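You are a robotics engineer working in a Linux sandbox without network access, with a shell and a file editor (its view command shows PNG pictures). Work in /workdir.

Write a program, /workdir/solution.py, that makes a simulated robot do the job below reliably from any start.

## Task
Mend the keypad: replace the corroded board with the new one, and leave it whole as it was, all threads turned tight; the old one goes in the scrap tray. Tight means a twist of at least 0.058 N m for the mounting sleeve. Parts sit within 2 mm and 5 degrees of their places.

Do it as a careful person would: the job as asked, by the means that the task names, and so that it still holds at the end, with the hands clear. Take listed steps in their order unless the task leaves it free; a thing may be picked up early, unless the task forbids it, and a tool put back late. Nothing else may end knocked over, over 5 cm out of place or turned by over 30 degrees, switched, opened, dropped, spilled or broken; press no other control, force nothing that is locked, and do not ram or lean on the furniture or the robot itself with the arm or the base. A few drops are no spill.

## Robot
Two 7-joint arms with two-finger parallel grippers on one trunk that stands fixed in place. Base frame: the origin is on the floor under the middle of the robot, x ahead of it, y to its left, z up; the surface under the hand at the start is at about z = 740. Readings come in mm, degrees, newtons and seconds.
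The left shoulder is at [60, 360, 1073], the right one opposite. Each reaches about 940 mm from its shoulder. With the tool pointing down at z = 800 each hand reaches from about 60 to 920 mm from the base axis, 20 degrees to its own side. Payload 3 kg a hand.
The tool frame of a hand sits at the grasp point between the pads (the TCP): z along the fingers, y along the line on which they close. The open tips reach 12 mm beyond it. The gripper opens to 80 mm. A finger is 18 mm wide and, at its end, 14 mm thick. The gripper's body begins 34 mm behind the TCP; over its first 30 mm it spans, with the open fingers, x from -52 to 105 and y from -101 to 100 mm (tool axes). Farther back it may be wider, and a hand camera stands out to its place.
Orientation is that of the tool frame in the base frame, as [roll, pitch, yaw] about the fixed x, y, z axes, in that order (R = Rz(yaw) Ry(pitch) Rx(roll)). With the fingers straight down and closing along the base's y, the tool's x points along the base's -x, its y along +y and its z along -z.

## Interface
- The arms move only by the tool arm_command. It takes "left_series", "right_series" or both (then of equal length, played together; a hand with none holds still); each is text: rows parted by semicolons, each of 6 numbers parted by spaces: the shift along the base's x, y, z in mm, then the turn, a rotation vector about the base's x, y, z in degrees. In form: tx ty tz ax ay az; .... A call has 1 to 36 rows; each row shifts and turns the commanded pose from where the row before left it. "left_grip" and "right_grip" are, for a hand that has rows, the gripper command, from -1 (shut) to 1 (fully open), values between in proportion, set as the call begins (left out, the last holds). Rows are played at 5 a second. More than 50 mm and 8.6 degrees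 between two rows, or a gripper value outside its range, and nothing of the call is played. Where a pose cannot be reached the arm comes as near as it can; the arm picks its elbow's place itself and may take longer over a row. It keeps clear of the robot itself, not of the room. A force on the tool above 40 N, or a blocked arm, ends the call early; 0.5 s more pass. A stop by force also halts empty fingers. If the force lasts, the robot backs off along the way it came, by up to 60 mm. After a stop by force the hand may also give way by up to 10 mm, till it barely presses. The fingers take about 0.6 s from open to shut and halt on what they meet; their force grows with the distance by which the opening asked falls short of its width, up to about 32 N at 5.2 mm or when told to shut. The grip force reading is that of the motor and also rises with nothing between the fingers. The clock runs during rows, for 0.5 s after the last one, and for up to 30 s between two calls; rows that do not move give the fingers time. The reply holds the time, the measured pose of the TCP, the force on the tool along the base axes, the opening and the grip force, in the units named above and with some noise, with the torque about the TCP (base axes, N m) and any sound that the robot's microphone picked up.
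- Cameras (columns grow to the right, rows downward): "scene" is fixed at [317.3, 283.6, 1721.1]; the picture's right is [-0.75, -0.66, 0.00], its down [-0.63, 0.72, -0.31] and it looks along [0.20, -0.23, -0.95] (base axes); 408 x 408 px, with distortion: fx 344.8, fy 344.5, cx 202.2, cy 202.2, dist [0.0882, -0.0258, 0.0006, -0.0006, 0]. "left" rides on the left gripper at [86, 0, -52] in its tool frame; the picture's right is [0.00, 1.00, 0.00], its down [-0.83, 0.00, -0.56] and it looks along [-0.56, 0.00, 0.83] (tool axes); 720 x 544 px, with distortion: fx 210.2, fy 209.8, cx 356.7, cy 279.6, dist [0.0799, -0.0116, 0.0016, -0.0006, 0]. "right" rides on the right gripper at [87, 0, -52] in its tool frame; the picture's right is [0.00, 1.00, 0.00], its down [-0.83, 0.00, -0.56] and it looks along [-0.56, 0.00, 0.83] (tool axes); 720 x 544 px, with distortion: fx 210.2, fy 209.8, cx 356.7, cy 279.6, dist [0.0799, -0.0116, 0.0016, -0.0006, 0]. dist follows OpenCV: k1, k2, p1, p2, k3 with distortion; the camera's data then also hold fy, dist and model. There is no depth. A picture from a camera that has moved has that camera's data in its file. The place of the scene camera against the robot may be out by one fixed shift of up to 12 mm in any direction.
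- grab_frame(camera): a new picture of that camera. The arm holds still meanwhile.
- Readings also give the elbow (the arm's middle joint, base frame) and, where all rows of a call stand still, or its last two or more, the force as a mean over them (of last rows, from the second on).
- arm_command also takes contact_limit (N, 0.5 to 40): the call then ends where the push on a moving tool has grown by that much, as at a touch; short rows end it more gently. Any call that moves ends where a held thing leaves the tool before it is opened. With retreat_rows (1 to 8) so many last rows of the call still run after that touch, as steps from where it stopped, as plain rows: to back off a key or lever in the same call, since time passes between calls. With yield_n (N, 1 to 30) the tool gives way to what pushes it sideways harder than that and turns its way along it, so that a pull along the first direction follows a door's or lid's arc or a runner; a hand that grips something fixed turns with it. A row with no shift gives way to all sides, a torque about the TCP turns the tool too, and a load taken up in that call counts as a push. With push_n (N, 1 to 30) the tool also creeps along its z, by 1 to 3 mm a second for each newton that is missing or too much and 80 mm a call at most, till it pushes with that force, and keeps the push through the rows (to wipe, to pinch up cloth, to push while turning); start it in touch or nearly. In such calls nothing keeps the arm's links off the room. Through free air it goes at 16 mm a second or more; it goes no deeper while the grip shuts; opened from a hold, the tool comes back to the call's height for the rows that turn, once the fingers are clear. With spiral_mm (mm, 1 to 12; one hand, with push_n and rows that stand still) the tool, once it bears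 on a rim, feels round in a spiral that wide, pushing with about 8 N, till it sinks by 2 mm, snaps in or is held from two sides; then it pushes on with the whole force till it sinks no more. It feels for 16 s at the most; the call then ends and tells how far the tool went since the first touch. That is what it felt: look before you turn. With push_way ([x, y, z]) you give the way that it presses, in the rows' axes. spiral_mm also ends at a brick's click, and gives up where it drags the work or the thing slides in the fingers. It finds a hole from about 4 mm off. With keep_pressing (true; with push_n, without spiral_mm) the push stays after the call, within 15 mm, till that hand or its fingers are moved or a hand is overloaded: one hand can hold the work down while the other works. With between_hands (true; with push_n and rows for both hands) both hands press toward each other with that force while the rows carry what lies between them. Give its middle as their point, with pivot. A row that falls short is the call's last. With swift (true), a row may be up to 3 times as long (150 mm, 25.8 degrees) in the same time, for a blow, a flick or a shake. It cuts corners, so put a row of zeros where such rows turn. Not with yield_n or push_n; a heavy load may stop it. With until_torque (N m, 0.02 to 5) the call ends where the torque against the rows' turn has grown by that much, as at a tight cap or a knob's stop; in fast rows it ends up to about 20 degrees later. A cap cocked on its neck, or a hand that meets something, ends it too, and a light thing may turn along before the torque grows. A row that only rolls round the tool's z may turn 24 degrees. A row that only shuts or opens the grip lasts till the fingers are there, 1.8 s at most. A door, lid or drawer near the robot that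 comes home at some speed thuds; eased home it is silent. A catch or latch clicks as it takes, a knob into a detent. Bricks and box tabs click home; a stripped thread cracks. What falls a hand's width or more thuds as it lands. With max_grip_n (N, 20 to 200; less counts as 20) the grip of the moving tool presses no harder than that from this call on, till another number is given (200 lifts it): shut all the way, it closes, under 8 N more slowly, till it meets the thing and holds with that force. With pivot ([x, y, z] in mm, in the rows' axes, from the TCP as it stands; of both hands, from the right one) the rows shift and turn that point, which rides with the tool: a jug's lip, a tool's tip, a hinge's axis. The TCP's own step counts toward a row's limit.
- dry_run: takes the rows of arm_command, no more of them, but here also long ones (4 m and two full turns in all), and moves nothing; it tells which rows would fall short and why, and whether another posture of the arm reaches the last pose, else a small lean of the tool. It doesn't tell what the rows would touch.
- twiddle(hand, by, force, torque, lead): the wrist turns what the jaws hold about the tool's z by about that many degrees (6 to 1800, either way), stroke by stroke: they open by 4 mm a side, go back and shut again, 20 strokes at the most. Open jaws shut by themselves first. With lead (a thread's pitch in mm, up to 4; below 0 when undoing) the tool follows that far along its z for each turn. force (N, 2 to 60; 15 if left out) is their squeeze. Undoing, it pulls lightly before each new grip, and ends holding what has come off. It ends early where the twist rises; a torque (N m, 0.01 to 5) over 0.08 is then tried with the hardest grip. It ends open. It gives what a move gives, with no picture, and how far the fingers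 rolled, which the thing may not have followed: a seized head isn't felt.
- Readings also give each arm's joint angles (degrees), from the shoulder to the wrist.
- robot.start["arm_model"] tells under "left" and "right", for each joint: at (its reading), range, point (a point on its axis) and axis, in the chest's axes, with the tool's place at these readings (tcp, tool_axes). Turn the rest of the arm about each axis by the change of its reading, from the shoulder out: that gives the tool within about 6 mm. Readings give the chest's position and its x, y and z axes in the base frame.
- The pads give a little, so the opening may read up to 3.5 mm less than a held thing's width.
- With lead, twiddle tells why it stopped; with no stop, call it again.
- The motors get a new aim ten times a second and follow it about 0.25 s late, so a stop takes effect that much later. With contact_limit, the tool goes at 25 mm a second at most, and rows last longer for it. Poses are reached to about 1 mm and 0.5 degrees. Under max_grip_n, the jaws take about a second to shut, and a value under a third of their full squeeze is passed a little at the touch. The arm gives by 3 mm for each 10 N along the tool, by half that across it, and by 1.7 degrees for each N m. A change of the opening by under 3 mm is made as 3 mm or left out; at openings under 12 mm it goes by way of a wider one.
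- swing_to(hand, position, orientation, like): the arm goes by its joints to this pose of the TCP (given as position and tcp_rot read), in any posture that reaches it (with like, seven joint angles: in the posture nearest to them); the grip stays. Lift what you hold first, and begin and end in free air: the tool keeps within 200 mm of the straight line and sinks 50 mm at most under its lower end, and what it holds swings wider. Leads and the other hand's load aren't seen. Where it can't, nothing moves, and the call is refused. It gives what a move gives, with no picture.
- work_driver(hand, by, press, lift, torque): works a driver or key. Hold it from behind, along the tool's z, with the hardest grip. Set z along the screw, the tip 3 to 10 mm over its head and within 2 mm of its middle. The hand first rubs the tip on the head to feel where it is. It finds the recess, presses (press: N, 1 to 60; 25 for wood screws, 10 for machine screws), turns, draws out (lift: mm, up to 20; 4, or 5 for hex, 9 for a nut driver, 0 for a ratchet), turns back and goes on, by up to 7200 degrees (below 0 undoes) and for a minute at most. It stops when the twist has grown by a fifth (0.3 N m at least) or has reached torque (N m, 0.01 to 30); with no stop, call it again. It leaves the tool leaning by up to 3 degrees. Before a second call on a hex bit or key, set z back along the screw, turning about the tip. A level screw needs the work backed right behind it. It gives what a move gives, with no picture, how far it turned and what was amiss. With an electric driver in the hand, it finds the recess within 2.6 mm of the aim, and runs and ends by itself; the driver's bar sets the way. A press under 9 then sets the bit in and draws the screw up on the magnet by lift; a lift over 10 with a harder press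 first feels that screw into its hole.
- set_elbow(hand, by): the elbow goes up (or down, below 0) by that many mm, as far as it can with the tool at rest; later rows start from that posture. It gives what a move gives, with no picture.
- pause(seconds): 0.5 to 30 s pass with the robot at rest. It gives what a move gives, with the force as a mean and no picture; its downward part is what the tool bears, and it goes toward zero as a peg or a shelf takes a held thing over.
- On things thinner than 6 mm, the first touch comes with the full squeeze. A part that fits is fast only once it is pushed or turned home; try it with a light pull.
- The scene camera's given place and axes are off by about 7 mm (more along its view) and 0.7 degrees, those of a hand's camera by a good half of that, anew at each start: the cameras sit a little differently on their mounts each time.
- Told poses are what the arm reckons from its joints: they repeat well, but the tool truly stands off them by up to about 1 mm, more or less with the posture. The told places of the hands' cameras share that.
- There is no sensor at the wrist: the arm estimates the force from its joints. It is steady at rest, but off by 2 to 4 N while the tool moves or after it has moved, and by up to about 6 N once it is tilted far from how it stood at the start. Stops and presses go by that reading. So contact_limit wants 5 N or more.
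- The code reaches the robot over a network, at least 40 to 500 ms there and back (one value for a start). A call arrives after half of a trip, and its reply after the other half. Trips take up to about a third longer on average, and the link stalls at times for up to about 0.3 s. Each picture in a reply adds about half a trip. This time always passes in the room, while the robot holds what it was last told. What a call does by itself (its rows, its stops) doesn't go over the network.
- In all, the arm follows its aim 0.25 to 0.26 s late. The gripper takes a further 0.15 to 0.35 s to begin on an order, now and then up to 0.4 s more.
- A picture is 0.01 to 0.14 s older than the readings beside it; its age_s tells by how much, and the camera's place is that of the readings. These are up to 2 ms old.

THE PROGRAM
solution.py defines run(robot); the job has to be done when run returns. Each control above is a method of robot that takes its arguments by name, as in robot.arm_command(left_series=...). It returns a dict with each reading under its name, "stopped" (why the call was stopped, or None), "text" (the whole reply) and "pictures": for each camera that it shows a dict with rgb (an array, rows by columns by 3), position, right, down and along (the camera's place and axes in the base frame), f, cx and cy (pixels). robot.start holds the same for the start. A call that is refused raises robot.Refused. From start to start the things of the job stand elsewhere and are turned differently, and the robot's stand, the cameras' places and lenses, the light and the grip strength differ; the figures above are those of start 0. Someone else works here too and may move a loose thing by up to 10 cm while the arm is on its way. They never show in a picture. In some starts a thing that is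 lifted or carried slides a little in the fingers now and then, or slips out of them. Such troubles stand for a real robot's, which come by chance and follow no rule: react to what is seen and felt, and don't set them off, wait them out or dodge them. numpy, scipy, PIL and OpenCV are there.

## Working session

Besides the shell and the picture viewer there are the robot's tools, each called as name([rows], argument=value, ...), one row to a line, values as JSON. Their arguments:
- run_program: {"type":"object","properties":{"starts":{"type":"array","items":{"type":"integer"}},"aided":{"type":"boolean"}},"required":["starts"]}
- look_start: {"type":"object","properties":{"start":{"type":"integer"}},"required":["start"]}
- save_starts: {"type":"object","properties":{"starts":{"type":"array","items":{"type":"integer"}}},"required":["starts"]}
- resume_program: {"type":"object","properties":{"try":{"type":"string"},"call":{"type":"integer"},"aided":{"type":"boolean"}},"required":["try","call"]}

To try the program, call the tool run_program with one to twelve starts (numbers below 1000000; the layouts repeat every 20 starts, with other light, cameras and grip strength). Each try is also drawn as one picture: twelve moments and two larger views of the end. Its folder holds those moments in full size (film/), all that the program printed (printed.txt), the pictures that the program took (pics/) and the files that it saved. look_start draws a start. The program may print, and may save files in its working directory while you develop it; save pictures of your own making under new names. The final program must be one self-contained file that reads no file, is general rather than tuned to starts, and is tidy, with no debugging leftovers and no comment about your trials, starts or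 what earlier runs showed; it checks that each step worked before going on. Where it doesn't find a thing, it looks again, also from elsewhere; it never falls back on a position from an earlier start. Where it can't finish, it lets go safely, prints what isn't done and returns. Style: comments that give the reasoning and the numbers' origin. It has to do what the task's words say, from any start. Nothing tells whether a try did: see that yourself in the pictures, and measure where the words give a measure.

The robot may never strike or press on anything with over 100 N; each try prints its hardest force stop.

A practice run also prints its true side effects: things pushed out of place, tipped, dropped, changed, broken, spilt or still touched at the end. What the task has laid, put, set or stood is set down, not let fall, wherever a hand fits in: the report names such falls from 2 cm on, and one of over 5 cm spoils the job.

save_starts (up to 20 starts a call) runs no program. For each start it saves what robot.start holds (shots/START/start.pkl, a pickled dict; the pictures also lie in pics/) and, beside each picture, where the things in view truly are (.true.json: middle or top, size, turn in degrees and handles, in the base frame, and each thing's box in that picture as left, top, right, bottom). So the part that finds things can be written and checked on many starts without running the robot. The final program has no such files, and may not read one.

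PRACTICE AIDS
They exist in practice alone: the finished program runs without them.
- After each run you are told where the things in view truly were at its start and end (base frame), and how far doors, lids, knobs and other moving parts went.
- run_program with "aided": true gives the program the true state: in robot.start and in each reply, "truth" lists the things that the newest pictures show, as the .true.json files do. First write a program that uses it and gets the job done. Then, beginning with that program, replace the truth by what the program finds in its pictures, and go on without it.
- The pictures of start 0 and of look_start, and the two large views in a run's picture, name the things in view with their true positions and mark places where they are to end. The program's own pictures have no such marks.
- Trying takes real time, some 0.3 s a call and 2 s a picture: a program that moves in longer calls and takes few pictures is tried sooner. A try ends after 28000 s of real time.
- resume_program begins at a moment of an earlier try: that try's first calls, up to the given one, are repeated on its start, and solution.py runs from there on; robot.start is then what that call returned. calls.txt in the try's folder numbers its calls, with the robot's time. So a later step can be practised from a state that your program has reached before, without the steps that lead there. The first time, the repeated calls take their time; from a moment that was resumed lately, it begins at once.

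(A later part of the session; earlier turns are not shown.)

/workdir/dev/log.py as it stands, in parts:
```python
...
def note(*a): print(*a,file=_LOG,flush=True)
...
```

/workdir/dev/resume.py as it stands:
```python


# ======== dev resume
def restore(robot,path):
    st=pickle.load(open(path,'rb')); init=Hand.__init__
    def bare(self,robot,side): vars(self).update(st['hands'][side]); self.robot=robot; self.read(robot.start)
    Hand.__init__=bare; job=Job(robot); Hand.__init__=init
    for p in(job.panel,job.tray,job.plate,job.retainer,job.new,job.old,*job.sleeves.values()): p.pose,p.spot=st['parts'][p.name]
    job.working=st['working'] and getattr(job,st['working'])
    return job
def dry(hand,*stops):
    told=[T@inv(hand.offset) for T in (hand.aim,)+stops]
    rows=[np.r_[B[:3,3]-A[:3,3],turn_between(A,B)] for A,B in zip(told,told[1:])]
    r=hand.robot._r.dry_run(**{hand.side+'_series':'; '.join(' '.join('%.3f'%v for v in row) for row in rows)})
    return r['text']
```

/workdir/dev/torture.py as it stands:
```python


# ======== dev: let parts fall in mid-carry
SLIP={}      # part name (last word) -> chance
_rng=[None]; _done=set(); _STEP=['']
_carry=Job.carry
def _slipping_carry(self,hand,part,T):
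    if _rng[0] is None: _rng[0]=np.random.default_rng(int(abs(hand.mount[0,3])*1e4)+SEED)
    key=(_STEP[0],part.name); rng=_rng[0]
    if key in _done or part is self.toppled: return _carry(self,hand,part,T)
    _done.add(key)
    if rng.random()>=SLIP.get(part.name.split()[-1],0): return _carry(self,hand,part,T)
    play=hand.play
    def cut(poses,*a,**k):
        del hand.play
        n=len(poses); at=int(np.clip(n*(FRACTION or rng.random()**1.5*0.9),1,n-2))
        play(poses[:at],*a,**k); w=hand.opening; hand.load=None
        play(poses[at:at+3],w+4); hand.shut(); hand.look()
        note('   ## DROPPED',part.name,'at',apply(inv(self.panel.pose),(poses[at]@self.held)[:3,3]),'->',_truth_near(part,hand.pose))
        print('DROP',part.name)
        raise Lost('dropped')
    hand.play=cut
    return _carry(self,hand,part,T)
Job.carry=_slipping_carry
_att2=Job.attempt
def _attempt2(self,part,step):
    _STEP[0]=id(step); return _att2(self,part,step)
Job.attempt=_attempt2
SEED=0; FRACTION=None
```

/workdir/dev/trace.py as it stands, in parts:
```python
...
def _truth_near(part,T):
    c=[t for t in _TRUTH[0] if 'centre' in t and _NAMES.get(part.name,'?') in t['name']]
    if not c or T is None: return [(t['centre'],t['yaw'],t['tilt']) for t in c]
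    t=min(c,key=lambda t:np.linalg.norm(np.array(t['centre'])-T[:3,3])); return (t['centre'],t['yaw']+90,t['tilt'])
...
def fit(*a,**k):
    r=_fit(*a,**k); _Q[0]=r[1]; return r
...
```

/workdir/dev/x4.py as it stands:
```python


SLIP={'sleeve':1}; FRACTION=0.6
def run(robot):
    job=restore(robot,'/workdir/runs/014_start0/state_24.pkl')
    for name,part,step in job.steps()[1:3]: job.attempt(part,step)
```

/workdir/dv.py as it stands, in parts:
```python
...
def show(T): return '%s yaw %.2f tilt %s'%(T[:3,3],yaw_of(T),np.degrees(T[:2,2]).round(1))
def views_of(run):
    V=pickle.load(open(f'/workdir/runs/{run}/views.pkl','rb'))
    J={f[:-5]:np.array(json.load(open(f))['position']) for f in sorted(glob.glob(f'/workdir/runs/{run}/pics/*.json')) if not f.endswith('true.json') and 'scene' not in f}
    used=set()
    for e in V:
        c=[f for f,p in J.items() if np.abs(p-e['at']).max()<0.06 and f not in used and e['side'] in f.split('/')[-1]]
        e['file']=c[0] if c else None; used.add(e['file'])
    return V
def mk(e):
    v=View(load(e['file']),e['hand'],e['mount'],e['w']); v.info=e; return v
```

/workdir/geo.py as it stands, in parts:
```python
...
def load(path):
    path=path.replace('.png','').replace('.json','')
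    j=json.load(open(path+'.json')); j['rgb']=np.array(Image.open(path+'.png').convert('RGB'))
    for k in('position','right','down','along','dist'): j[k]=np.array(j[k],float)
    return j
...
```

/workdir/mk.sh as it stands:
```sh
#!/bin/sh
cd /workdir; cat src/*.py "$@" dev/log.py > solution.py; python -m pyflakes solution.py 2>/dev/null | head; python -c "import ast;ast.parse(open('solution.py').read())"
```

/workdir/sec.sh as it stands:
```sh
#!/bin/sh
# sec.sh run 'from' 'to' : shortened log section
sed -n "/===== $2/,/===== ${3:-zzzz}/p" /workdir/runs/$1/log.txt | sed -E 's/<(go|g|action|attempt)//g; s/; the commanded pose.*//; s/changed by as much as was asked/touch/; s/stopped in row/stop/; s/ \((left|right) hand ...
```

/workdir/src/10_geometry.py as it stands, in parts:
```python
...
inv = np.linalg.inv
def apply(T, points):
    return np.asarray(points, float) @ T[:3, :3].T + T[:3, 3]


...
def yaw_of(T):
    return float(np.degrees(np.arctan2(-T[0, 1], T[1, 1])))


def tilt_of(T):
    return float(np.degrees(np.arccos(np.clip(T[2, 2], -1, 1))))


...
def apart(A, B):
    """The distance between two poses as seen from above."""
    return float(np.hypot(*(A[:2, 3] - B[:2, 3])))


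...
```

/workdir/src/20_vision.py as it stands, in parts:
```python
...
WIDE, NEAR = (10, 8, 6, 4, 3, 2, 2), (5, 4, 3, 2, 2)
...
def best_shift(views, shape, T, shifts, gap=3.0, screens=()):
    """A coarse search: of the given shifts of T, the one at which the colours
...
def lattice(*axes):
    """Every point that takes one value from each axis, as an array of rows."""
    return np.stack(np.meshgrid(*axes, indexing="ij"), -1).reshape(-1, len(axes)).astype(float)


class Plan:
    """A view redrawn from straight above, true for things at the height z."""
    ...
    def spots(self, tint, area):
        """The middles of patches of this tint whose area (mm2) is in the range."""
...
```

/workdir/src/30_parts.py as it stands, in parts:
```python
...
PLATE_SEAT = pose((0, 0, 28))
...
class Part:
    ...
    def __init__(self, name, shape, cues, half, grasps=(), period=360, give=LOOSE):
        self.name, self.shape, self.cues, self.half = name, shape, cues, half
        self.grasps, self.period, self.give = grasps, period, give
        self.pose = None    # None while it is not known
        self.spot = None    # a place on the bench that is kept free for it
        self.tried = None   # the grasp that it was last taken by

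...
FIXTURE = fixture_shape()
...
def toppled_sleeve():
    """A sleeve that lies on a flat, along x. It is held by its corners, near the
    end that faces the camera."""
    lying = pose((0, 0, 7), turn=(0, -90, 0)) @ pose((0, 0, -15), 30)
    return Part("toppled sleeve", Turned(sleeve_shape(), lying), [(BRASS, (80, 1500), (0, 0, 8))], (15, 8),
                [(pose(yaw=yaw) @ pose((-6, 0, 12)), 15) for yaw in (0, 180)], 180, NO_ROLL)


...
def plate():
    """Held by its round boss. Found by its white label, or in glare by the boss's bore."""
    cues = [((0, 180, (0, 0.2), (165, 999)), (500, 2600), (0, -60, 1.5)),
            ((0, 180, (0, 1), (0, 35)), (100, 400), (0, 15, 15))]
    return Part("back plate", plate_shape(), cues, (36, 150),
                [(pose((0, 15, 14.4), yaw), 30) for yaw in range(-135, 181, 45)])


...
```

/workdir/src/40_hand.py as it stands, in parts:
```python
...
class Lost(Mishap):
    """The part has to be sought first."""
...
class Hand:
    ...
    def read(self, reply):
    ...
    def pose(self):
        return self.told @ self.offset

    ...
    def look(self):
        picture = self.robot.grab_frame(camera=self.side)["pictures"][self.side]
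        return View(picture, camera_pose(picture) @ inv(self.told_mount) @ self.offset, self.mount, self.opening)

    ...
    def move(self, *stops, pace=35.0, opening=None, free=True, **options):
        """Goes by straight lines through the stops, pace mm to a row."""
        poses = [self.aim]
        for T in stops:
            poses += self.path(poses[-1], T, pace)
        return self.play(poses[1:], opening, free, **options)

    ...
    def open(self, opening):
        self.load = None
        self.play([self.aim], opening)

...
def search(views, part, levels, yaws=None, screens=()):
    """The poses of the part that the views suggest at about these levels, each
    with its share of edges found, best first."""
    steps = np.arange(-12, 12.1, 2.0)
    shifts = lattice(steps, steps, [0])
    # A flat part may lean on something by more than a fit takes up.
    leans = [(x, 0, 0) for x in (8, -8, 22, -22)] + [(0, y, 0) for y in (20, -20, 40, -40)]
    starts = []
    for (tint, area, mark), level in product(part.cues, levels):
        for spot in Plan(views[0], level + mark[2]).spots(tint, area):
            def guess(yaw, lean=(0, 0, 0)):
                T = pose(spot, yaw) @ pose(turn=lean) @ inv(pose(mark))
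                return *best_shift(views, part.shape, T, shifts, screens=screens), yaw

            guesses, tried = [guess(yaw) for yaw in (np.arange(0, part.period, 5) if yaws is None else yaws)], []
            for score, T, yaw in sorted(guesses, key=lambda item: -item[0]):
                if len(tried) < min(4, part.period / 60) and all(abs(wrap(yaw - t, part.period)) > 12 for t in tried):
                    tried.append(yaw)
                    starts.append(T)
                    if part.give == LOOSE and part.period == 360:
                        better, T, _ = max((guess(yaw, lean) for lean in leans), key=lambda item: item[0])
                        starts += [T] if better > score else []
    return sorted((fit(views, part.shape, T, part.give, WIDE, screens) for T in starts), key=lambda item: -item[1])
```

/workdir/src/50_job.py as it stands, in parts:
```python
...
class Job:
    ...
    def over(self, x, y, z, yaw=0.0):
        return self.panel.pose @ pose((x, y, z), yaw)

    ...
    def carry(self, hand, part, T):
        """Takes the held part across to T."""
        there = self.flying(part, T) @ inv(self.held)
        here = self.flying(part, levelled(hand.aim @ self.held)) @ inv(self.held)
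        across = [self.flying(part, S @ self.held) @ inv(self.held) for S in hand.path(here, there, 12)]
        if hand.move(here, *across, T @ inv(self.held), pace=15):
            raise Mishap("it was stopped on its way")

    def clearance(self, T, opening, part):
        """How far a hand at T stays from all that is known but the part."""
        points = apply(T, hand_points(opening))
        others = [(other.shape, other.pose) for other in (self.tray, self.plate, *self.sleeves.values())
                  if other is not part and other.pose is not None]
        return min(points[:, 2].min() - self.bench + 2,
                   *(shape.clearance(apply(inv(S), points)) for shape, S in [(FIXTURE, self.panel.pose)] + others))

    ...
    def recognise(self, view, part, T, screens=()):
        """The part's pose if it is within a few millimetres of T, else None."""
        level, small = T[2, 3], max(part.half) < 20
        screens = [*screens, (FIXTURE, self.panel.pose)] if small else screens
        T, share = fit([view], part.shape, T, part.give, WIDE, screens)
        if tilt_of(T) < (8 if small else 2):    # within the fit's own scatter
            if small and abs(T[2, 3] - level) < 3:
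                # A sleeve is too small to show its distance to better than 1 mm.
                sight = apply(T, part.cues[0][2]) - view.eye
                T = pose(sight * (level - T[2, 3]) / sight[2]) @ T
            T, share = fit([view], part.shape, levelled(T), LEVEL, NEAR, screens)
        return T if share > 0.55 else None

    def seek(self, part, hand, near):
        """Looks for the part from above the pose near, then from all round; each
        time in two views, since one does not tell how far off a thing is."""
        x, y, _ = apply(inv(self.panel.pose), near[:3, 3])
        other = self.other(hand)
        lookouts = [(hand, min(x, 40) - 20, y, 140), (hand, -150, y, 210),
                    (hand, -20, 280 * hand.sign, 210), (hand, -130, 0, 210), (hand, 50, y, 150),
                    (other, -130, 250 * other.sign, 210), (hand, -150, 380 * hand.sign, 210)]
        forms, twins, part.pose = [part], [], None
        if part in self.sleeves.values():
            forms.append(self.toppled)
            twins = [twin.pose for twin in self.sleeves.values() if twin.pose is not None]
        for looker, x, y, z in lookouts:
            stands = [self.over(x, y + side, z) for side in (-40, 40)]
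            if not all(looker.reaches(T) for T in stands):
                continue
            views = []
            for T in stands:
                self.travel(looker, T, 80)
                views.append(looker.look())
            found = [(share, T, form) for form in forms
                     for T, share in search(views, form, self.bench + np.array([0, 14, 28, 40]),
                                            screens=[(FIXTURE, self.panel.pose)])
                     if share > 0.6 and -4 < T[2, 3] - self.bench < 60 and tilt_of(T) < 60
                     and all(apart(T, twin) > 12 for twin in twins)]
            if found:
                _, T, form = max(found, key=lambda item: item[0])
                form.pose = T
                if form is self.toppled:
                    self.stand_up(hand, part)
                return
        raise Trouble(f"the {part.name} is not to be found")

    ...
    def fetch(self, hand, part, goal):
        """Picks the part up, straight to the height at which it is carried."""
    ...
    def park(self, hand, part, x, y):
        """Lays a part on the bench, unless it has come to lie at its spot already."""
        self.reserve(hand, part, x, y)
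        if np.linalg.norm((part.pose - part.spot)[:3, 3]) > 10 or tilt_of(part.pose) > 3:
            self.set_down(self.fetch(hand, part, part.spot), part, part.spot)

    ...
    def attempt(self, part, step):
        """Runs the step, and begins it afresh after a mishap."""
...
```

```bash
cd /workdir && cat > t31.py <<'E'
from dv import *
V=views_of('019_start0'); views=[mk(V[5]),mk(V[6])]
st=pickle.load(open('runs/019_start0/state_0.pkl','rb')); P=st['parts']['panel'][0]
tp=toppled_sleeve()
steps = np.arange(-8, 8.1, 1.0); shifts = lattice(steps, steps, [0])
spot=Plan(views[0],748).spots(*tp.cues[0][:2])[0]
for yaw in range(0,180,10):
    T=pose(spot,yaw)@inv(pose((0,0,8)))
    s,B=best_shift(views,tp.shape,T,shifts,1.2,screens=[(FIXTURE,P)])
    F,q=fit(views,tp.shape,B,tp.give,(3,3,2,2),[(FIXTURE,P)])
    print(yaw,'%.1f'%s,show(B),'->',show(F),'%.2f'%q)
E
python t31.py | tail -18; grep -n "search" runs/017_start34/log.txt | head -5 | cut -c1-300
```

```text
0 15.6 [531.  95. 740.] yaw -0.00 tilt [0. 0.] -> [534.28  93.89 737.04] yaw 2.29 tilt [-6.6 -0.1] 0.32
10 16.6 [520.  94. 740.] yaw 10.00 tilt [0. 0.] -> [520.97  93.26 736.19] yaw 3.77 tilt [3.2 0.4] 0.31
20 17.3 [521.  92. 740.] yaw 20.00 tilt [0. 0.] -> [518.89  91.92 740.36] yaw 14.16 tilt [0.5 0.1] 0.30
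30 19.6 [530.  85. 740.] yaw 30.00 tilt [0. 0.] -> [531.81  84.46 738.18] yaw 33.58 tilt [2.4 1.5] 0.34
40 22.1 [529.  85. 740.] yaw 40.00 tilt [0. 0.] -> [532.02  84.82 738.22] yaw 36.21 tilt [-2.2 -1.7] 0.30
50 24.2 [528.  86. 740.] yaw 50.00 tilt [0. 0.] -> [527.91  85.76 739.96] yaw 51.72 tilt [3.8 4.7] 0.36
60 26.2 [526.  87. 740.] yaw 60.00 tilt [0. 0.] -> [526.1   86.51 738.5 ] yaw 68.46 tilt [0.9 1.9] 0.52
70 28.3 [525.  88. 740.] yaw 70.00 tilt [0. 0.] -> [525.45  86.6  738.06] yaw 72.07 tilt [0.6 1.7] 0.56
80 28.2 [521.  88. 740.] yaw 80.00 tilt [0. 0.] -> [524.11  85.68 734.92] yaw 87.86 tilt [0.6 5.4] 0.72
90 32.8 [529.  87. 740.] yaw 90.00 tilt [0. 0.] -> [528.64  87.06 740.45] yaw 92.83 tilt [ 0.  -1.4] 0.82
100 30.4 [528.  87. 740.] yaw 100.00 tilt [0. 0.] -> [528.46  87.37 740.59] yaw 94.46 tilt [ 0.5 -3.6] 0.82
110 29.1 [525.  86. 740.] yaw 110.00 tilt [0. 0.] -> [525.29  86.2  738.46] yaw 111.96 tilt [-1.   2.6] 0.48
120 28.1 [524.  86. 740.] yaw 120.00 tilt [0. 0.] -> [525.17  86.03 738.23] yaw 113.50 tilt [-1.7  3.3] 0.47
130 24.7 [523.  85. 740.] yaw 130.00 tilt [0. 0.] -> [522.41  85.5  739.63] yaw 128.31 tilt [ 0.4 -0.5] 0.45
140 22.0 [522.  84. 740.] yaw 140.00 tilt [0. 0.] -> [521.15  84.64 740.3 ] yaw 138.74 tilt [ 1.9 -1.6] 0.36
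150 19.5 [521.  83. 740.] yaw 150.00 tilt [0. 0.] -> [518.64  83.35 742.24] yaw 152.14 tilt [ 2.4 -1.3] 0.35
160 17.8 [521.  81. 740.] yaw 160.00 tilt [0. 0.] -> [519.61  81.01 740.46] yaw 162.41 tilt [-5.3  1.8] 0.30
170 16.1 [531.  94. 740.] yaw 170.00 tilt [0. 0.] -> [534.89  93.76 736.9 ] yaw 179.88 tilt [-8.5  0.7] 0.32
```

```bash
cd /workdir && python - <<'E'
import re
p='src/40_hand.py'; s=open(p).read()
s=s.replace('''    steps = np.arange(-12, 12.1, 2.0)
    shifts = lattice(steps, steps, [0])
    # A flat''','''    # A sleeve is only some 14 pixels wide, so everything is done more finely.
    grain, gap, reaches = (1.2, 1.2, (3, 3, 2, 2)) if part.small else (2.0, 3.0, WIDE)
    steps = grain * np.arange(-6, 7)
    shifts = lattice(steps, steps, [0])
    # A flat''')
s=s.replace("return *best_shift(views, part.shape, T, shifts, screens=screens), yaw","return *best_shift(views, part.shape, T, shifts, gap, screens), yaw")
s=s.replace("fit(views, part.shape, T, part.give, WIDE, screens) for T in starts","fit(views, part.shape, T, part.give, reaches, screens) for T in starts")
open(p,'w').write(s)
p='src/30_parts.py'; s=open(p).read()
s=s.replace("        self.grasps, self.period, self.give = grasps, period, give\n","        self.grasps, self.period, self.give = grasps, period, give\n        self.small = max(half) < 20\n")
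open(p,'w').write(s)
p='src/50_job.py'; s=open(p).read()
s=s.replace("level, small = T[2, 3], max(part.half) < 20","level, small = T[2, 3], part.small")
s=s.replace('''                     if share > 0.6 and -4 < T[2, 3] - self.bench < 60 and tilt_of(T) < 60
                     and all(apart(T, twin) > 12 for twin in twins)]
''','''                     if share > 0.6 and self.possible(form, T)]
''')
s=s.replace('''        forms, twins, part.pose = [part], [], None
        if part in self.sleeves.values():
            forms.append(self.toppled)
            twins = [twin.pose for twin in self.sleeves.values() if twin.pose is not None]
''','''        forms, part.pose = [part, self.toppled] if part.small else [part], None
''')
s=s.replace('''    def seek(self, part, hand, near):''','''    def possible(self, part, T):
        """Whether the part can be at T. A sleeve is not to be mixed up with its twin,
        the fixture's yellow label, or its picture in the leaflet beyond the panel."""
        middle = apply(inv(self.panel.pose) @ T, [part.cues[0][2]])
        twins = [twin.pose for twin in self.sleeves.values() if twin.pose is not None]
        return (-4 < T[2, 3] - self.bench < 60 and tilt_of(T) < 60
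                and (not part.small or middle[0, 0] < 120 and FIXTURE.clearance(middle) > 3
                     and all(apart(T, twin) > 12 for twin in twins)))

    def seek(self, part, hand, near):''')
open(p,'w').write(s)
E
./mk.sh dev/trace.py dev/resume.py dev/torture.py dev/x4.py
```

```text
(no output)
```

resume_program(try="014_start0", call=24, aided=true)

```text
start 0: the program ran to its end; ended at 339 s after 90 calls; force stops 0; side effects: none; picture: runs/020_start0/film.png
truly, at the start (base frame, mm): new board middle [510.0, -223.0, 753.0], turned -160.0 degrees; panel back plate middle [645.0, 100.0, 776.0], turned -90.0 degrees; mounting sleeve middle [645.0, 212.0, 784.0], turned -90.0 degrees; mounting sleeve middle [645.0, -32.0, 784.0], turned -90.0 degrees; scrap tray top [635.0, 390.0, 743.0], turned -90.0 degrees; spares rest middle [530.0, -155.0, 746.0], turned -60.0 degrees; keypad leaflet middle [857.0, 2.0, 873.0], turned -93.0 degrees; scrap tray middle [635.0, 390.0, 754.0], turned -90.0 degrees; returned keypad panel middle [645.0, 100.0, 766.0], turned -90.0 degrees
truly, at the end (base frame, mm): new board middle [510.0, -223.0, 753.0], turned -160.0 degrees; panel back plate middle [645.0, 101.0, 776.0], turned -90.0 degrees; mounting sleeve middle [458.0, 259.0, 755.0], turned -30.0 degrees; mounting sleeve middle [459.0, 191.0, 755.0], turned 150.0 degrees; scrap tray top [635.0, 390.0, 743.0], turned -90.0 degrees; spares rest middle [530.0, -155.0, 746.0], turned -60.0 degrees; scrap tray middle [635.0, 390.0, 754.0], turned -90.0 degrees; returned keypad panel middle [645.0, 100.0, 766.0], turned -90.0 degrees
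DROP right sleeve
right sleeve: dropped
DROP left sleeve
left sleeve: dropped
```

```bash
cd /workdir && W=260 ./sec.sh 020_start0 'take off the right' | grep -v ' look ' | head -90
```

```text
===== take off the right sleeve 0
1 t40 move<travel<reserve r r8 {'grip': 1.0} [514.2,190.2,939.0] y0.4 w 80.1 g 0.1 F [-2.5,0.2,-0.7] J [45,7,53] 
   ## reserve [-187.   90.    0.] y-0.00 t[-0. -0.]
3 t42 move<travel<approach<fetch r r9 {'grip': -0.5} [643.3,-32.2,827.2] y0.0 w 20.0 g 0.1 F [-1.9,0.3,0.0] J [26,3,31] 
4 t44 move<travel<approach<fetch r r3 {'contact_limit': 12} [644.5,-32.4,817.4] y-0.1 w 20.0 g 0.0 F [-0.4,-0.6,-0.1] J [26,3,31] 
   ## recognise right sleeve exp [644.67 -32.32 768.93] y0.02 t[ 0. -0.] got [644.9  -32.19 769.09] y2.57 t[0. 0.] q0.82 T([645.0,-32.0,784.0],0.0,0)
6 t45 move<settlerip<fetch r r1  [644.4,-32.2,802.6] y2.3 w 20.0 g 0.0 F [-1.6,0.1,-0.2] J [26,3,29] 
7 t46 move<settlerip<fetch r r1  [644.5,-32.2,802.7] y2.8 w 20.0 g 0.1 F [-1.6,-0.7,0.3] J [26,4,29] 
8 t47 move<settlerip<fetch r r1  [644.5,-32.2,802.6] y2.8 w 20.0 g 0.1 F [-1.6,-0.7,0.2] J [26,4,29] 
9 t48 move<settlerip<fetch r r1  [643.8,-31.5,802.4] y2.2 w 20.0 g 0.1 F [-0.9,-0.6,0.2] J [26,3,29] 
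10 t49 move<feelrip<fetch r r5 {'contact_limit': 7} [644.0,-31.4,789.5] y2.3 w 20.0 g 0.0 F [-1.9,0.3,-0.1] J [26,3,29] 
11 t50 shutrip<fetch<park r r1 {'max_grip_n': 200,'grip': -1.0} [644.0,-31.7,789.5] y2.3 w 13.8 g 32.2 F [-2.3,-1.2,0.3] J [26,3,29] 
12 t119 twiddle<unscrew<fetch<park r twiddle {'hand': 'right','by': -1800,'lead': -1.0,'force': 60} [643.9,-31.8,792.9] y-107.3 w 22.9 g 0.0 F [-1.6,-0.3,1.0] J [-7,43,-197] ['fingers rolled: -970.0','strokes: 6']
13 t137 twiddle<unscrew<fetch<park r twiddle {'hand': 'right','by': -1800,'lead': -1.0,'force': 60} [643.5,-31.2,798.0] y-107.3 w 13.8 g 32.1 F [-1.9,-1.1,-0.5] J [-7,43,-197] ['fingers rolled: -180.0','strokes: 2','stopped: it has come off its thread and is s
14 t138 shut<unscrew<fetch<park r r1 {'max_grip_n': 200,'grip': -1.0} [643.6,-31.1,798.6] y-107.3 w 13.8 g 32.4 F [-1.9,-0.8,-0.5] J [-7,43,-197] 
15 t139 move<unscrew<fetch<park r r1  [643.4,-31.4,800.4] y-107.3 w 13.8 g 32.2 F [-1.5,-1.0,-1.4] J [-7,44,-197] 
17 t141 move<feel<fetch<park r r6 {'contact_limit': 15} [644.0,-30.6,817.1] y-107.3 w 13.8 g 32.0 F [0.2,0.3,-0.7] J [-8,45,-198] 
18 t142 move<fetch<park r r1  [644.0,-30.6,816.9] y-107.3 w 13.8 g 31.8 F [0.2,0.4,-0.5] J [-8,45,-198] 
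   ## hold right sleeve was [  0.    0.  -20.5] y-0.00 t[0. 0.] now [ -0.21  -0.17 -20.88] y0.01 t[-0.2  0.1] true-est [-0.2  1.7 -0. ] yaw 0 tilt 1
20 t147 cut<move<carry<_slipping_carry r r21  [525.9,106.4,804.2] y94.9 w 13.8 g 31.9 F [-1.8,-0.8,-0.8] J [27,19,-38] 
21 t149 cut<move<carry<_slipping_carry r r3 {'grip': -0.55} [510.2,127.8,805.0] y70.8 w 17.9 g 0.0 F [-1.5,-0.4,-0.9] J [34,15,-14] 
22 t150 shut<cut<move<carry r r1 {'max_grip_n': 200,'grip': -1.0} [510.3,127.6,804.9] y70.9 w 0.0 g 25.1 F [-1.5,-0.5,-0.6] J [34,15,-14] 
   ## DROPPED right sleeve at [-123.03   13.74   43.98] -> ([525.0,111.0,755.0],269.0,0)
24 t151 open<let_go<put_aside r r1 {'grip': -0.82} [510.3,127.6,804.9] y70.9 w 8.1 g 0.0 F [-1.5,-0.6,-0.7] J [34,15,-14] 
25 t152 move<let_go<put_aside r r2  [509.3,127.7,832.5] y70.9 w 8.1 g 0.0 F [-0.2,-1.2,-1.7] J [33,16,-15] 
26 t155 move<travel<seek r r9 {'grip': 1.0} [490.2,88.6,879.7] y-0.2 w 80.1 g 0.1 F [-1.4,-0.1,-0.4] J [42,4,48] 
28 t156 move<travel<seek r r3 {'grip': 1.0} [489.4,168.6,879.3] y0.0 w 80.1 g 0.1 F [-0.7,-1.1,1.0] J [47,5,53] 
   ## search right sleeve 21 in 2s [523.83 109.59 739.11] y28.97 t[1.2 0.5] q0.93 | [784.03 -30.01 778.28] y28.68 t[4.  0.9] q0.65 | [518.16 108.41 749.38] y20.25 t[-2.4 -0.1] q0.58 T ([525.0,111.0,755.0],269.0,0)
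   ## search toppled sleeve 66 in 6s [ 888.78 -170.69  753.21] y170.73 t[ 0.9 -0.2] q0.76 | [570.59  99.9  766.05] y85.04 t[0.2 5. ] q0.67 | [ 848.33 -152.16  767.33] y-0.03 t[ 0.4 -0. ] q0.64 T ([645.0,213.0,784.0],0.0,0)
===== take off the right sleeve 29
   ## reserve [-187.   90.    0.] y-0.00 t[-0. -0.]
30 t166 move<travel<approach<fetch r r4 {'grip': -0.5} [524.0,110.2,827.3] y29.0 w 19.5 g 0.1 F [-1.4,0.6,-1.0] J [37,9,21] 
31 t168 move<travel<approach<fetch r r8 {'contact_limit': 12} [523.9,110.5,787.8] y29.0 w 19.5 g 0.0 F [-0.6,-1.5,0.2] J [38,8,22] 
   ## recognise right sleeve exp [523.83 109.59 739.11] y28.97 t[1.2 0.5] got [524.33 110.28 739.28] y32.09 t[0. 0.] q0.90 T([525.0,111.0,755.0],269.0,0)
33 t170 move<settlerip<fetch r r1  [523.6,110.6,772.3] y32.1 w 19.5 g 0.0 F [-1.5,0.0,1.2] J [37,9,19] 
34 t171 move<feelrip<fetch r r5 {'contact_limit': 7} [523.7,110.2,759.1] y32.1 w 19.5 g 0.0 F [-1.3,-0.3,-0.7] J [38,8,20] 
35 t172 shutrip<fetch<park r r1 {'max_grip_n': 200,'grip': -1.0} [523.8,110.2,759.3] y32.1 w 13.8 g 31.8 F [-0.9,-0.3,-0.7] J [38,8,20] 
36 t174 move<feel<fetch<park r r6 {'contact_limit': 15} [523.4,110.2,777.6] y32.0 w 13.8 g 32.3 F [-0.9,0.5,-1.4] J [37,9,19] 
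37 t175 move<fetch<park r r2  [523.7,110.6,803.1] y32.1 w 13.8 g 31.7 F [-2.3,0.0,-0.7] J [37,9,19] 
   ## hold right sleeve was [ -0.03   0.   -20.02] y-0.00 t[0. 0.] now [ -0.65  -0.09 -18.86] y0.01 t[-0.4  0. ] true-est [ 1.5  0.2 -0.2] yaw -0 tilt 0
39 t179 move<carry<_slipping_carry<set_down r r12  [457.8,190.9,774.7] y0.2 w 13.8 g 31.9 F [-0.2,-0.6,-0.3] J [51,4,56] 
   ## hold right sleeve was [ -0.65  -0.09 -18.86] y0.01 t[-0.4  0. ] now [ -0.86  -0.12 -18.63] y0.02 t[-0.6  0. ] true-est [ 1.7  0.7 -1.1] yaw -0 tilt 1
41 t180 move<set_down<park r r1  [458.1,190.4,764.9] y-0.3 w 13.8 g 31.9 F [-0.8,-1.9,-0.3] J [51,4,56] 
42 t181 move<feel<set_down<park r r5 {'contact_limit': 6.0} [458.0,190.5,759.5] y-0.3 w 13.8 g 31.4 F [-0.1,-1.3,-0.2] J [51,4,56] ["stop 5: touch
43 t183 open<let_go<set_down<park r r1 {'grip': -0.48} [458.0,190.5,759.5] y-0.3 w 20.8 g 0.0 F [-0.2,-1.4,-0.3] J [51,4,56] 
44 t184 move<let_go<set_down<park r r2  [458.5,189.7,787.3] y-0.3 w 20.8 g 0.2 F [-1.8,-1.0,-0.1] J [51,4,56] 
   ## recognise right sleeve exp [457.53 189.9  739.48] y0.01 t[0. 0.] got [458.7  190.17 739.65] y3.44 t[0. 0.] q0.86 T([459.0,191.0,755.0],240.0,0)
===== take off the left sleeve 45
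46 t185 move<travel<rest<travel r r2  [458.4,190.0,827.2] y-0.3 w 20.8 g 0.1 F [-0.4,-0.6,-0.7] J [51,4,56] 
47 t189 move<travel<rest<travel r r15  [513.9,-300.6,889.2] y-0.1 w 20.8 g 0.0 F [-1.0,0.0,-0.9] J [16,-8,7] 
48 t191 move<travel<reserve l r8 {'grip': 1.0} [514.7,258.3,938.9] y0.2 w 80.1 g 0.0 F [1.1,0.6,-0.6] J [5,8,12] 
   ## reserve [-187.  160.   -0.] y-0.00 t[-0. -0.]
50 t194 move<travel<approach<fetch l r6 {'grip': -0.5} [643.9,210.6,827.1] y0.2 w 20.0 g 0.1 F [-0.3,-0.7,-0.4] J [8,6,18] 
51 t194 move<travel<approach<fetch l r2 {'contact_limit': 12} [643.9,211.2,817.1] y0.2 w 20.0 g 0.1 F [-1.3,-0.9,1.2] J [8,6,18] 
   ## recognise left sleeve exp [644.61 211.68 768.94] y0.02 t[ 0. -0.] got [647.62 213.07 769.08] y2.75 t[ 0. -0.] q0.85 T([645.0,213.0,784.0],0.0,0)
53 t196 move<settlerip<fetch l r1  [646.9,212.7,802.8] y2.9 w 20.0 g 0.1 F [0.6,-0.8,-0.5] J [9,5,21] 
54 t197 move<feelrip<fetch l r5 {'contact_limit': 7} [647.0,212.2,789.4] y2.8 w 20.0 g 0.0 F [0.7,-0.4,-0.2] J [9,5,21] 
55 t199 shutrip<fetch<park l r1 {'max_grip_n': 200,'grip': -1.0} [647.1,212.3,789.0] y2.8 w 14.0 g 32.1 F [1.0,-0.2,-0.5] J [9,5,21] 
56 t264 twiddle<unscrew<fetch<park l twiddle {'hand': 'left','by': -1800,'lead': -1.0,'force': 60} [645.0,212.2,793.0] y123.4 w 23.9 g 0.1 F [0.6,-0.6,-1.0] J [39,-25,119] ['fingers rolled: -840.0','strokes: 6']
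57 t296 twiddle<unscrew<fetch<park l twiddle {'hand': 'left','by': -1800,'lead': -1.0,'force': 60} [645.2,211.6,799.9] y123.7 w 13.8 g 32.0 F [0.5,0.0,0.2] J [46,-31,116] ['fingers rolled: -360.0','strokes: 3','stopped: it has come off its thread and is still 
58 t297 shut<unscrew<fetch<park l r1 {'max_grip_n': 200,'grip': -1.0} [645.3,211.6,800.0] y123.7 w 13.8 g 32.2 F [0.6,0.0,0.2] J [46,-31,116] 
59 t298 move<unscrew<fetch<park l r1  [644.9,211.3,801.7] y123.7 w 13.8 g 31.6 F [-0.7,1.1,-0.5] J [47,-33,115] 
61 t300 move<feel<fetch<park l r5 {'contact_limit': 15} [645.1,211.8,816.1] y123.7 w 13.8 g 31.7 F [-1.4,-0.5,-0.7] J [51,-37,114] 
62 t301 move<fetch<park l r1  [645.1,211.9,816.0] y123.7 w 13.8 g 32.0 F [-1.4,-0.5,-0.7] J [51,-37,114] 
   ## hold left sleeve was [  0.    0.  -20.5] y-0.00 t[0. 0.] now [ -0.46  -0.09 -21.03] y-0.01 t[0.5 0.1] true-est [ 1.  -0.2 -2. ] yaw 0 tilt 1
64 t304 cut<move<carry<_slipping_carry l r12  [523.4,241.6,804.9] y43.6 w 13.8 g 32.5 F [0.7,-1.2,-0.3] J [41,-24,42] 
65 t306 cut<move<carry<_slipping_carry l r3 {'grip': -0.55} [490.2,250.4,804.8] y21.5 w 17.9 g 0.0 F [-0.8,0.2,0.4] J [37,-19,23] 
66 t307 shut<cut<move<carry l r1 {'max_grip_n': 200,'grip': -1.0} [490.3,250.4,804.7] y21.7 w 0.0 g 25.4 F [-0.9,-0.2,0.5] J [37,-19,23] 
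   ## DROPPED left sleeve at [-132.05  145.77   43.97] -> ([507.0,246.0,755.0],33.0,0)
68 t308 open<let_go<put_aside l r1 {'grip': -0.82} [490.3,250.4,804.8] y21.7 w 8.1 g 0.1 F [-0.9,-0.2,0.5] J [37,-19,23] 
69 t310 move<let_go<put_aside l r2  [489.9,249.4,832.5] y21.7 w 8.1 g 0.0 F [-0.8,-0.7,-1.0] J [40,-23,27] 
70 t311 move<travel<seek l r3 {'grip': 1.0} [469.9,210.1,879.5] y-0.2 w 80.1 g 0.0 F [-0.4,-0.3,-0.4] J [43,-22,19] 
72 t312 move<travel<seek l r3 {'grip': 1.0} [469.8,290.5,880.4] y-0.1 w 80.1 g 0.1 F [-0.5,-1.8,1.2] J [36,-27,10] 
   ## search left sleeve 18 in 2s [460.62 190.83 739.5 ] y1.93 t[ 0.1 -0.1] q0.99 | [507.88 246.27 740.33] y34.71 t[1.1 0.2] q0.96 | [502.51 244.42 749.83] y22.64 t[-4.3  0. ] q0.60 T ([459.0,191.0,755.0],240.0,0)
   ## search toppled sleeve 60 in 5s [855.03 705.59 739.53] y6.38 t[4.3 0.2] q0.73 | [587.18 114.66 751.68] y90.30 t[-0.1  2.2] q0.67 | [551.37 128.05 774.68] y94.76 t[ 0.2 -4.9] q0.66 T ([507.0,246.0,755.0],33.0,0)
===== take off the left sleeve 73
   ## reserve [-187.  160.   -0.] y-0.00 t[-0. -0.]
74 t321 move<travel<approach<fetch l r4 {'grip': -0.5} [507.6,246.9,827.3] y-25.6 w 19.8 g 0.0 F [-1.3,1.2,0.2] J [38,-21,-22] 
75 t323 move<travel<approach<fetch l r8 {'contact_limit': 12} [508.0,246.4,788.8] y-25.4 w 19.8 g 0.0 F [-0.4,-0.3,0.6] J [34,-17,-26] 
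   ## recognise left sleeve exp [507.88 246.27 740.33] y34.71 t[1.1 0.2] got [508.33 245.9  740.5 ] y33.87 t[ 0. -0.] q0.89 T([507.0,246.0,755.0],33.0,0)
77 t325 move<settlerip<fetch l r1  [506.7,246.4,774.4] y-26.2 w 19.8 g 0.0 F [-1.3,1.0,0.3] J [32,-14,-28] 
78 t326 move<settlerip<fetch l r1  [507.5,245.7,774.7] y-26.2 w 19.8 g 0.2 F [-0.7,0.4,0.6] J [32,-14,-28] 
79 t327 move<feelrip<fetch l r5 {'contact_limit': 7} [507.5,245.2,761.4] y-26.2 w 19.8 g 0.0 F [-0.3,1.0,0.0] J [31,-12,-29] 
80 t328 shutrip<fetch<park l r1 {'max_grip_n': 200,'grip': -1.0} [507.4,245.2,761.4] y-26.2 w 13.8 g 32.1 F [-0.6,1.0,-0.6] J [31,-12,-29] 
81 t330 move<feel<fetch<park l r6 {'contact_limit': 15} [507.7,245.2,778.6] y-26.2 w 13.8 g 32.0 F [-0.3,0.8,-1.2] J [33,-15,-28] 
82 t331 move<fetch<park l r2  [507.1,245.6,803.7] y-26.2 w 13.8 g 31.9 F [-0.1,0.5,-0.7] J [35,-18,-25] 
   ## hold left sleeve was [ -0.41   0.   -20.9 ] y60.00 t[0. 0.] now [ -1.3   -0.15 -19.63] y60.10 t[-0.5  0.1] true-est [ 0.2 -0.2 -2.1] yaw 0 tilt 0
84 t334 move<carry<_slipping_carry<set_down l r8  [458.4,258.7,774.5] y0.1 w 13.8 g 32.1 F [-0.7,0.7,-0.4] J [39,-18,-7] 
   ## hold left sleeve was [ -1.3   -0.15 -19.63] y60.10 t[-0.5  0.1] now [ -1.19  -0.23 -19.77] y60.08 t[-0.4 -0.1] true-est [ 0.  -0.1 -1.7] yaw -0 tilt 1
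86 t335 move<set_down<park l r1  [458.3,259.3,765.9] y0.1 w 13.8 g 32.0 F [-1.4,0.5,-0.4] J [36,-15,-9] 
```

View /workdir/runs/020_start0/film.png

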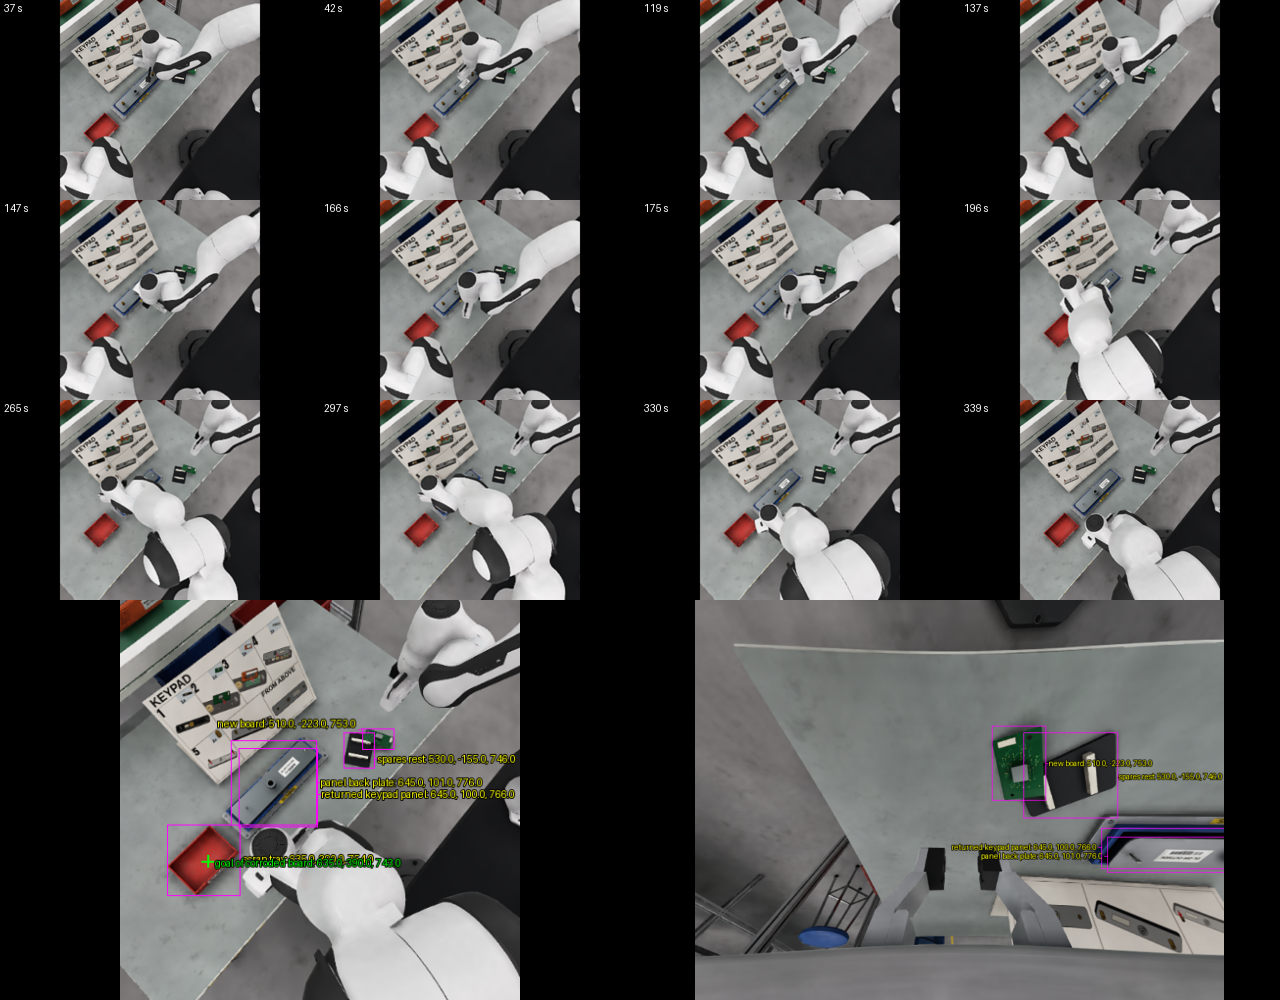

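```bash
cd /workdir && cat > dev/x5.py <<'E'


# ======== dev: topple parked sleeves at given places
CASES=[('right',-120,-20,25,0),('left',-120,200,25,60)]
STATE='/workdir/runs/014_start0/state_70.pkl'
def run(robot):
    job=restore(robot,STATE)
    job.plate.pose=job.panel.pose@PLATE_SEAT
    for side,x,y,z,yaw in CASES:
        hand,part=getattr(job,side),job.sleeves[side]; first=[True]
        def step():
            if first[0]:
                first[0]=False; note('===== drop',side,x,y,z,yaw)
                h=job.fetch(hand,part,job.over(x,y,0))
                job.carry(h,part,job.over(x,y,max(z,44),yaw_of(job.held)+yaw))
                T=job.over(x,y,z,yaw_of(job.held)+yaw)@inv(job.held)
                h.move(T@pose(turn=(0,35,0))); h.open(30); h.look()
                note('   ## DROPPED',_truth_near(part,h.pose)); print('DROP',side,_truth_near(part,h.pose))
                raise Lost('dropped')
            job.park(hand,part,0,0)
        job.attempt(part,step)
E
./mk.sh dev/trace.py dev/resume.py dev/x5.py
```

```text
(no output)
```

resume_program(try="014_start0", call=70, aided=true)

```text
start 0: the program ran to its end; ended at 495 s after 117 calls; force stops 0; side effects: none; picture: runs/021_start0/film.png
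truly, at the start (base frame, mm): new board middle [510.0, -223.0, 753.0], turned -160.0 degrees; panel back plate middle [645.0, 100.0, 776.0], turned -90.0 degrees; mounting sleeve middle [645.0, 212.0, 784.0], turned -90.0 degrees; mounting sleeve middle [645.0, -32.0, 784.0], turned -90.0 degrees; scrap tray top [635.0, 390.0, 743.0], turned -90.0 degrees; spares rest middle [530.0, -155.0, 746.0], turned -60.0 degrees; keypad leaflet middle [857.0, 2.0, 873.0], turned -93.0 degrees; scrap tray middle [635.0, 390.0, 754.0], turned -90.0 degrees; returned keypad panel middle [645.0, 100.0, 766.0], turned -90.0 degrees
truly, at the end (base frame, mm): new board middle [510.0, -223.0, 753.0], turned -160.0 degrees; panel back plate middle [645.0, 101.0, 776.0], turned -90.0 degrees; mounting sleeve middle [553.0, 249.0, 755.0], turned 30.0 degrees; mounting sleeve middle [554.0, 31.0, 755.0], turned -90.0 degrees; scrap tray top [635.0, 390.0, 743.0], turned -90.0 degrees; scrap tray middle [635.0, 390.0, 754.0], turned -90.0 degrees; returned keypad panel middle [645.0, 101.0, 766.0], turned -90.0 degrees; spares rest middle [530.0, -155.0, 746.0], turned -60.0 degrees; keypad leaflet middle [857.0, 2.0, 873.0], turned -93.0 degrees
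DROP right ([539.0, 85.0, 747.0], 183.0, 90)
right sleeve: dropped
DROP left ([536.0, 310.0, 747.0], 59.0, 90)
left sleeve: dropped
```

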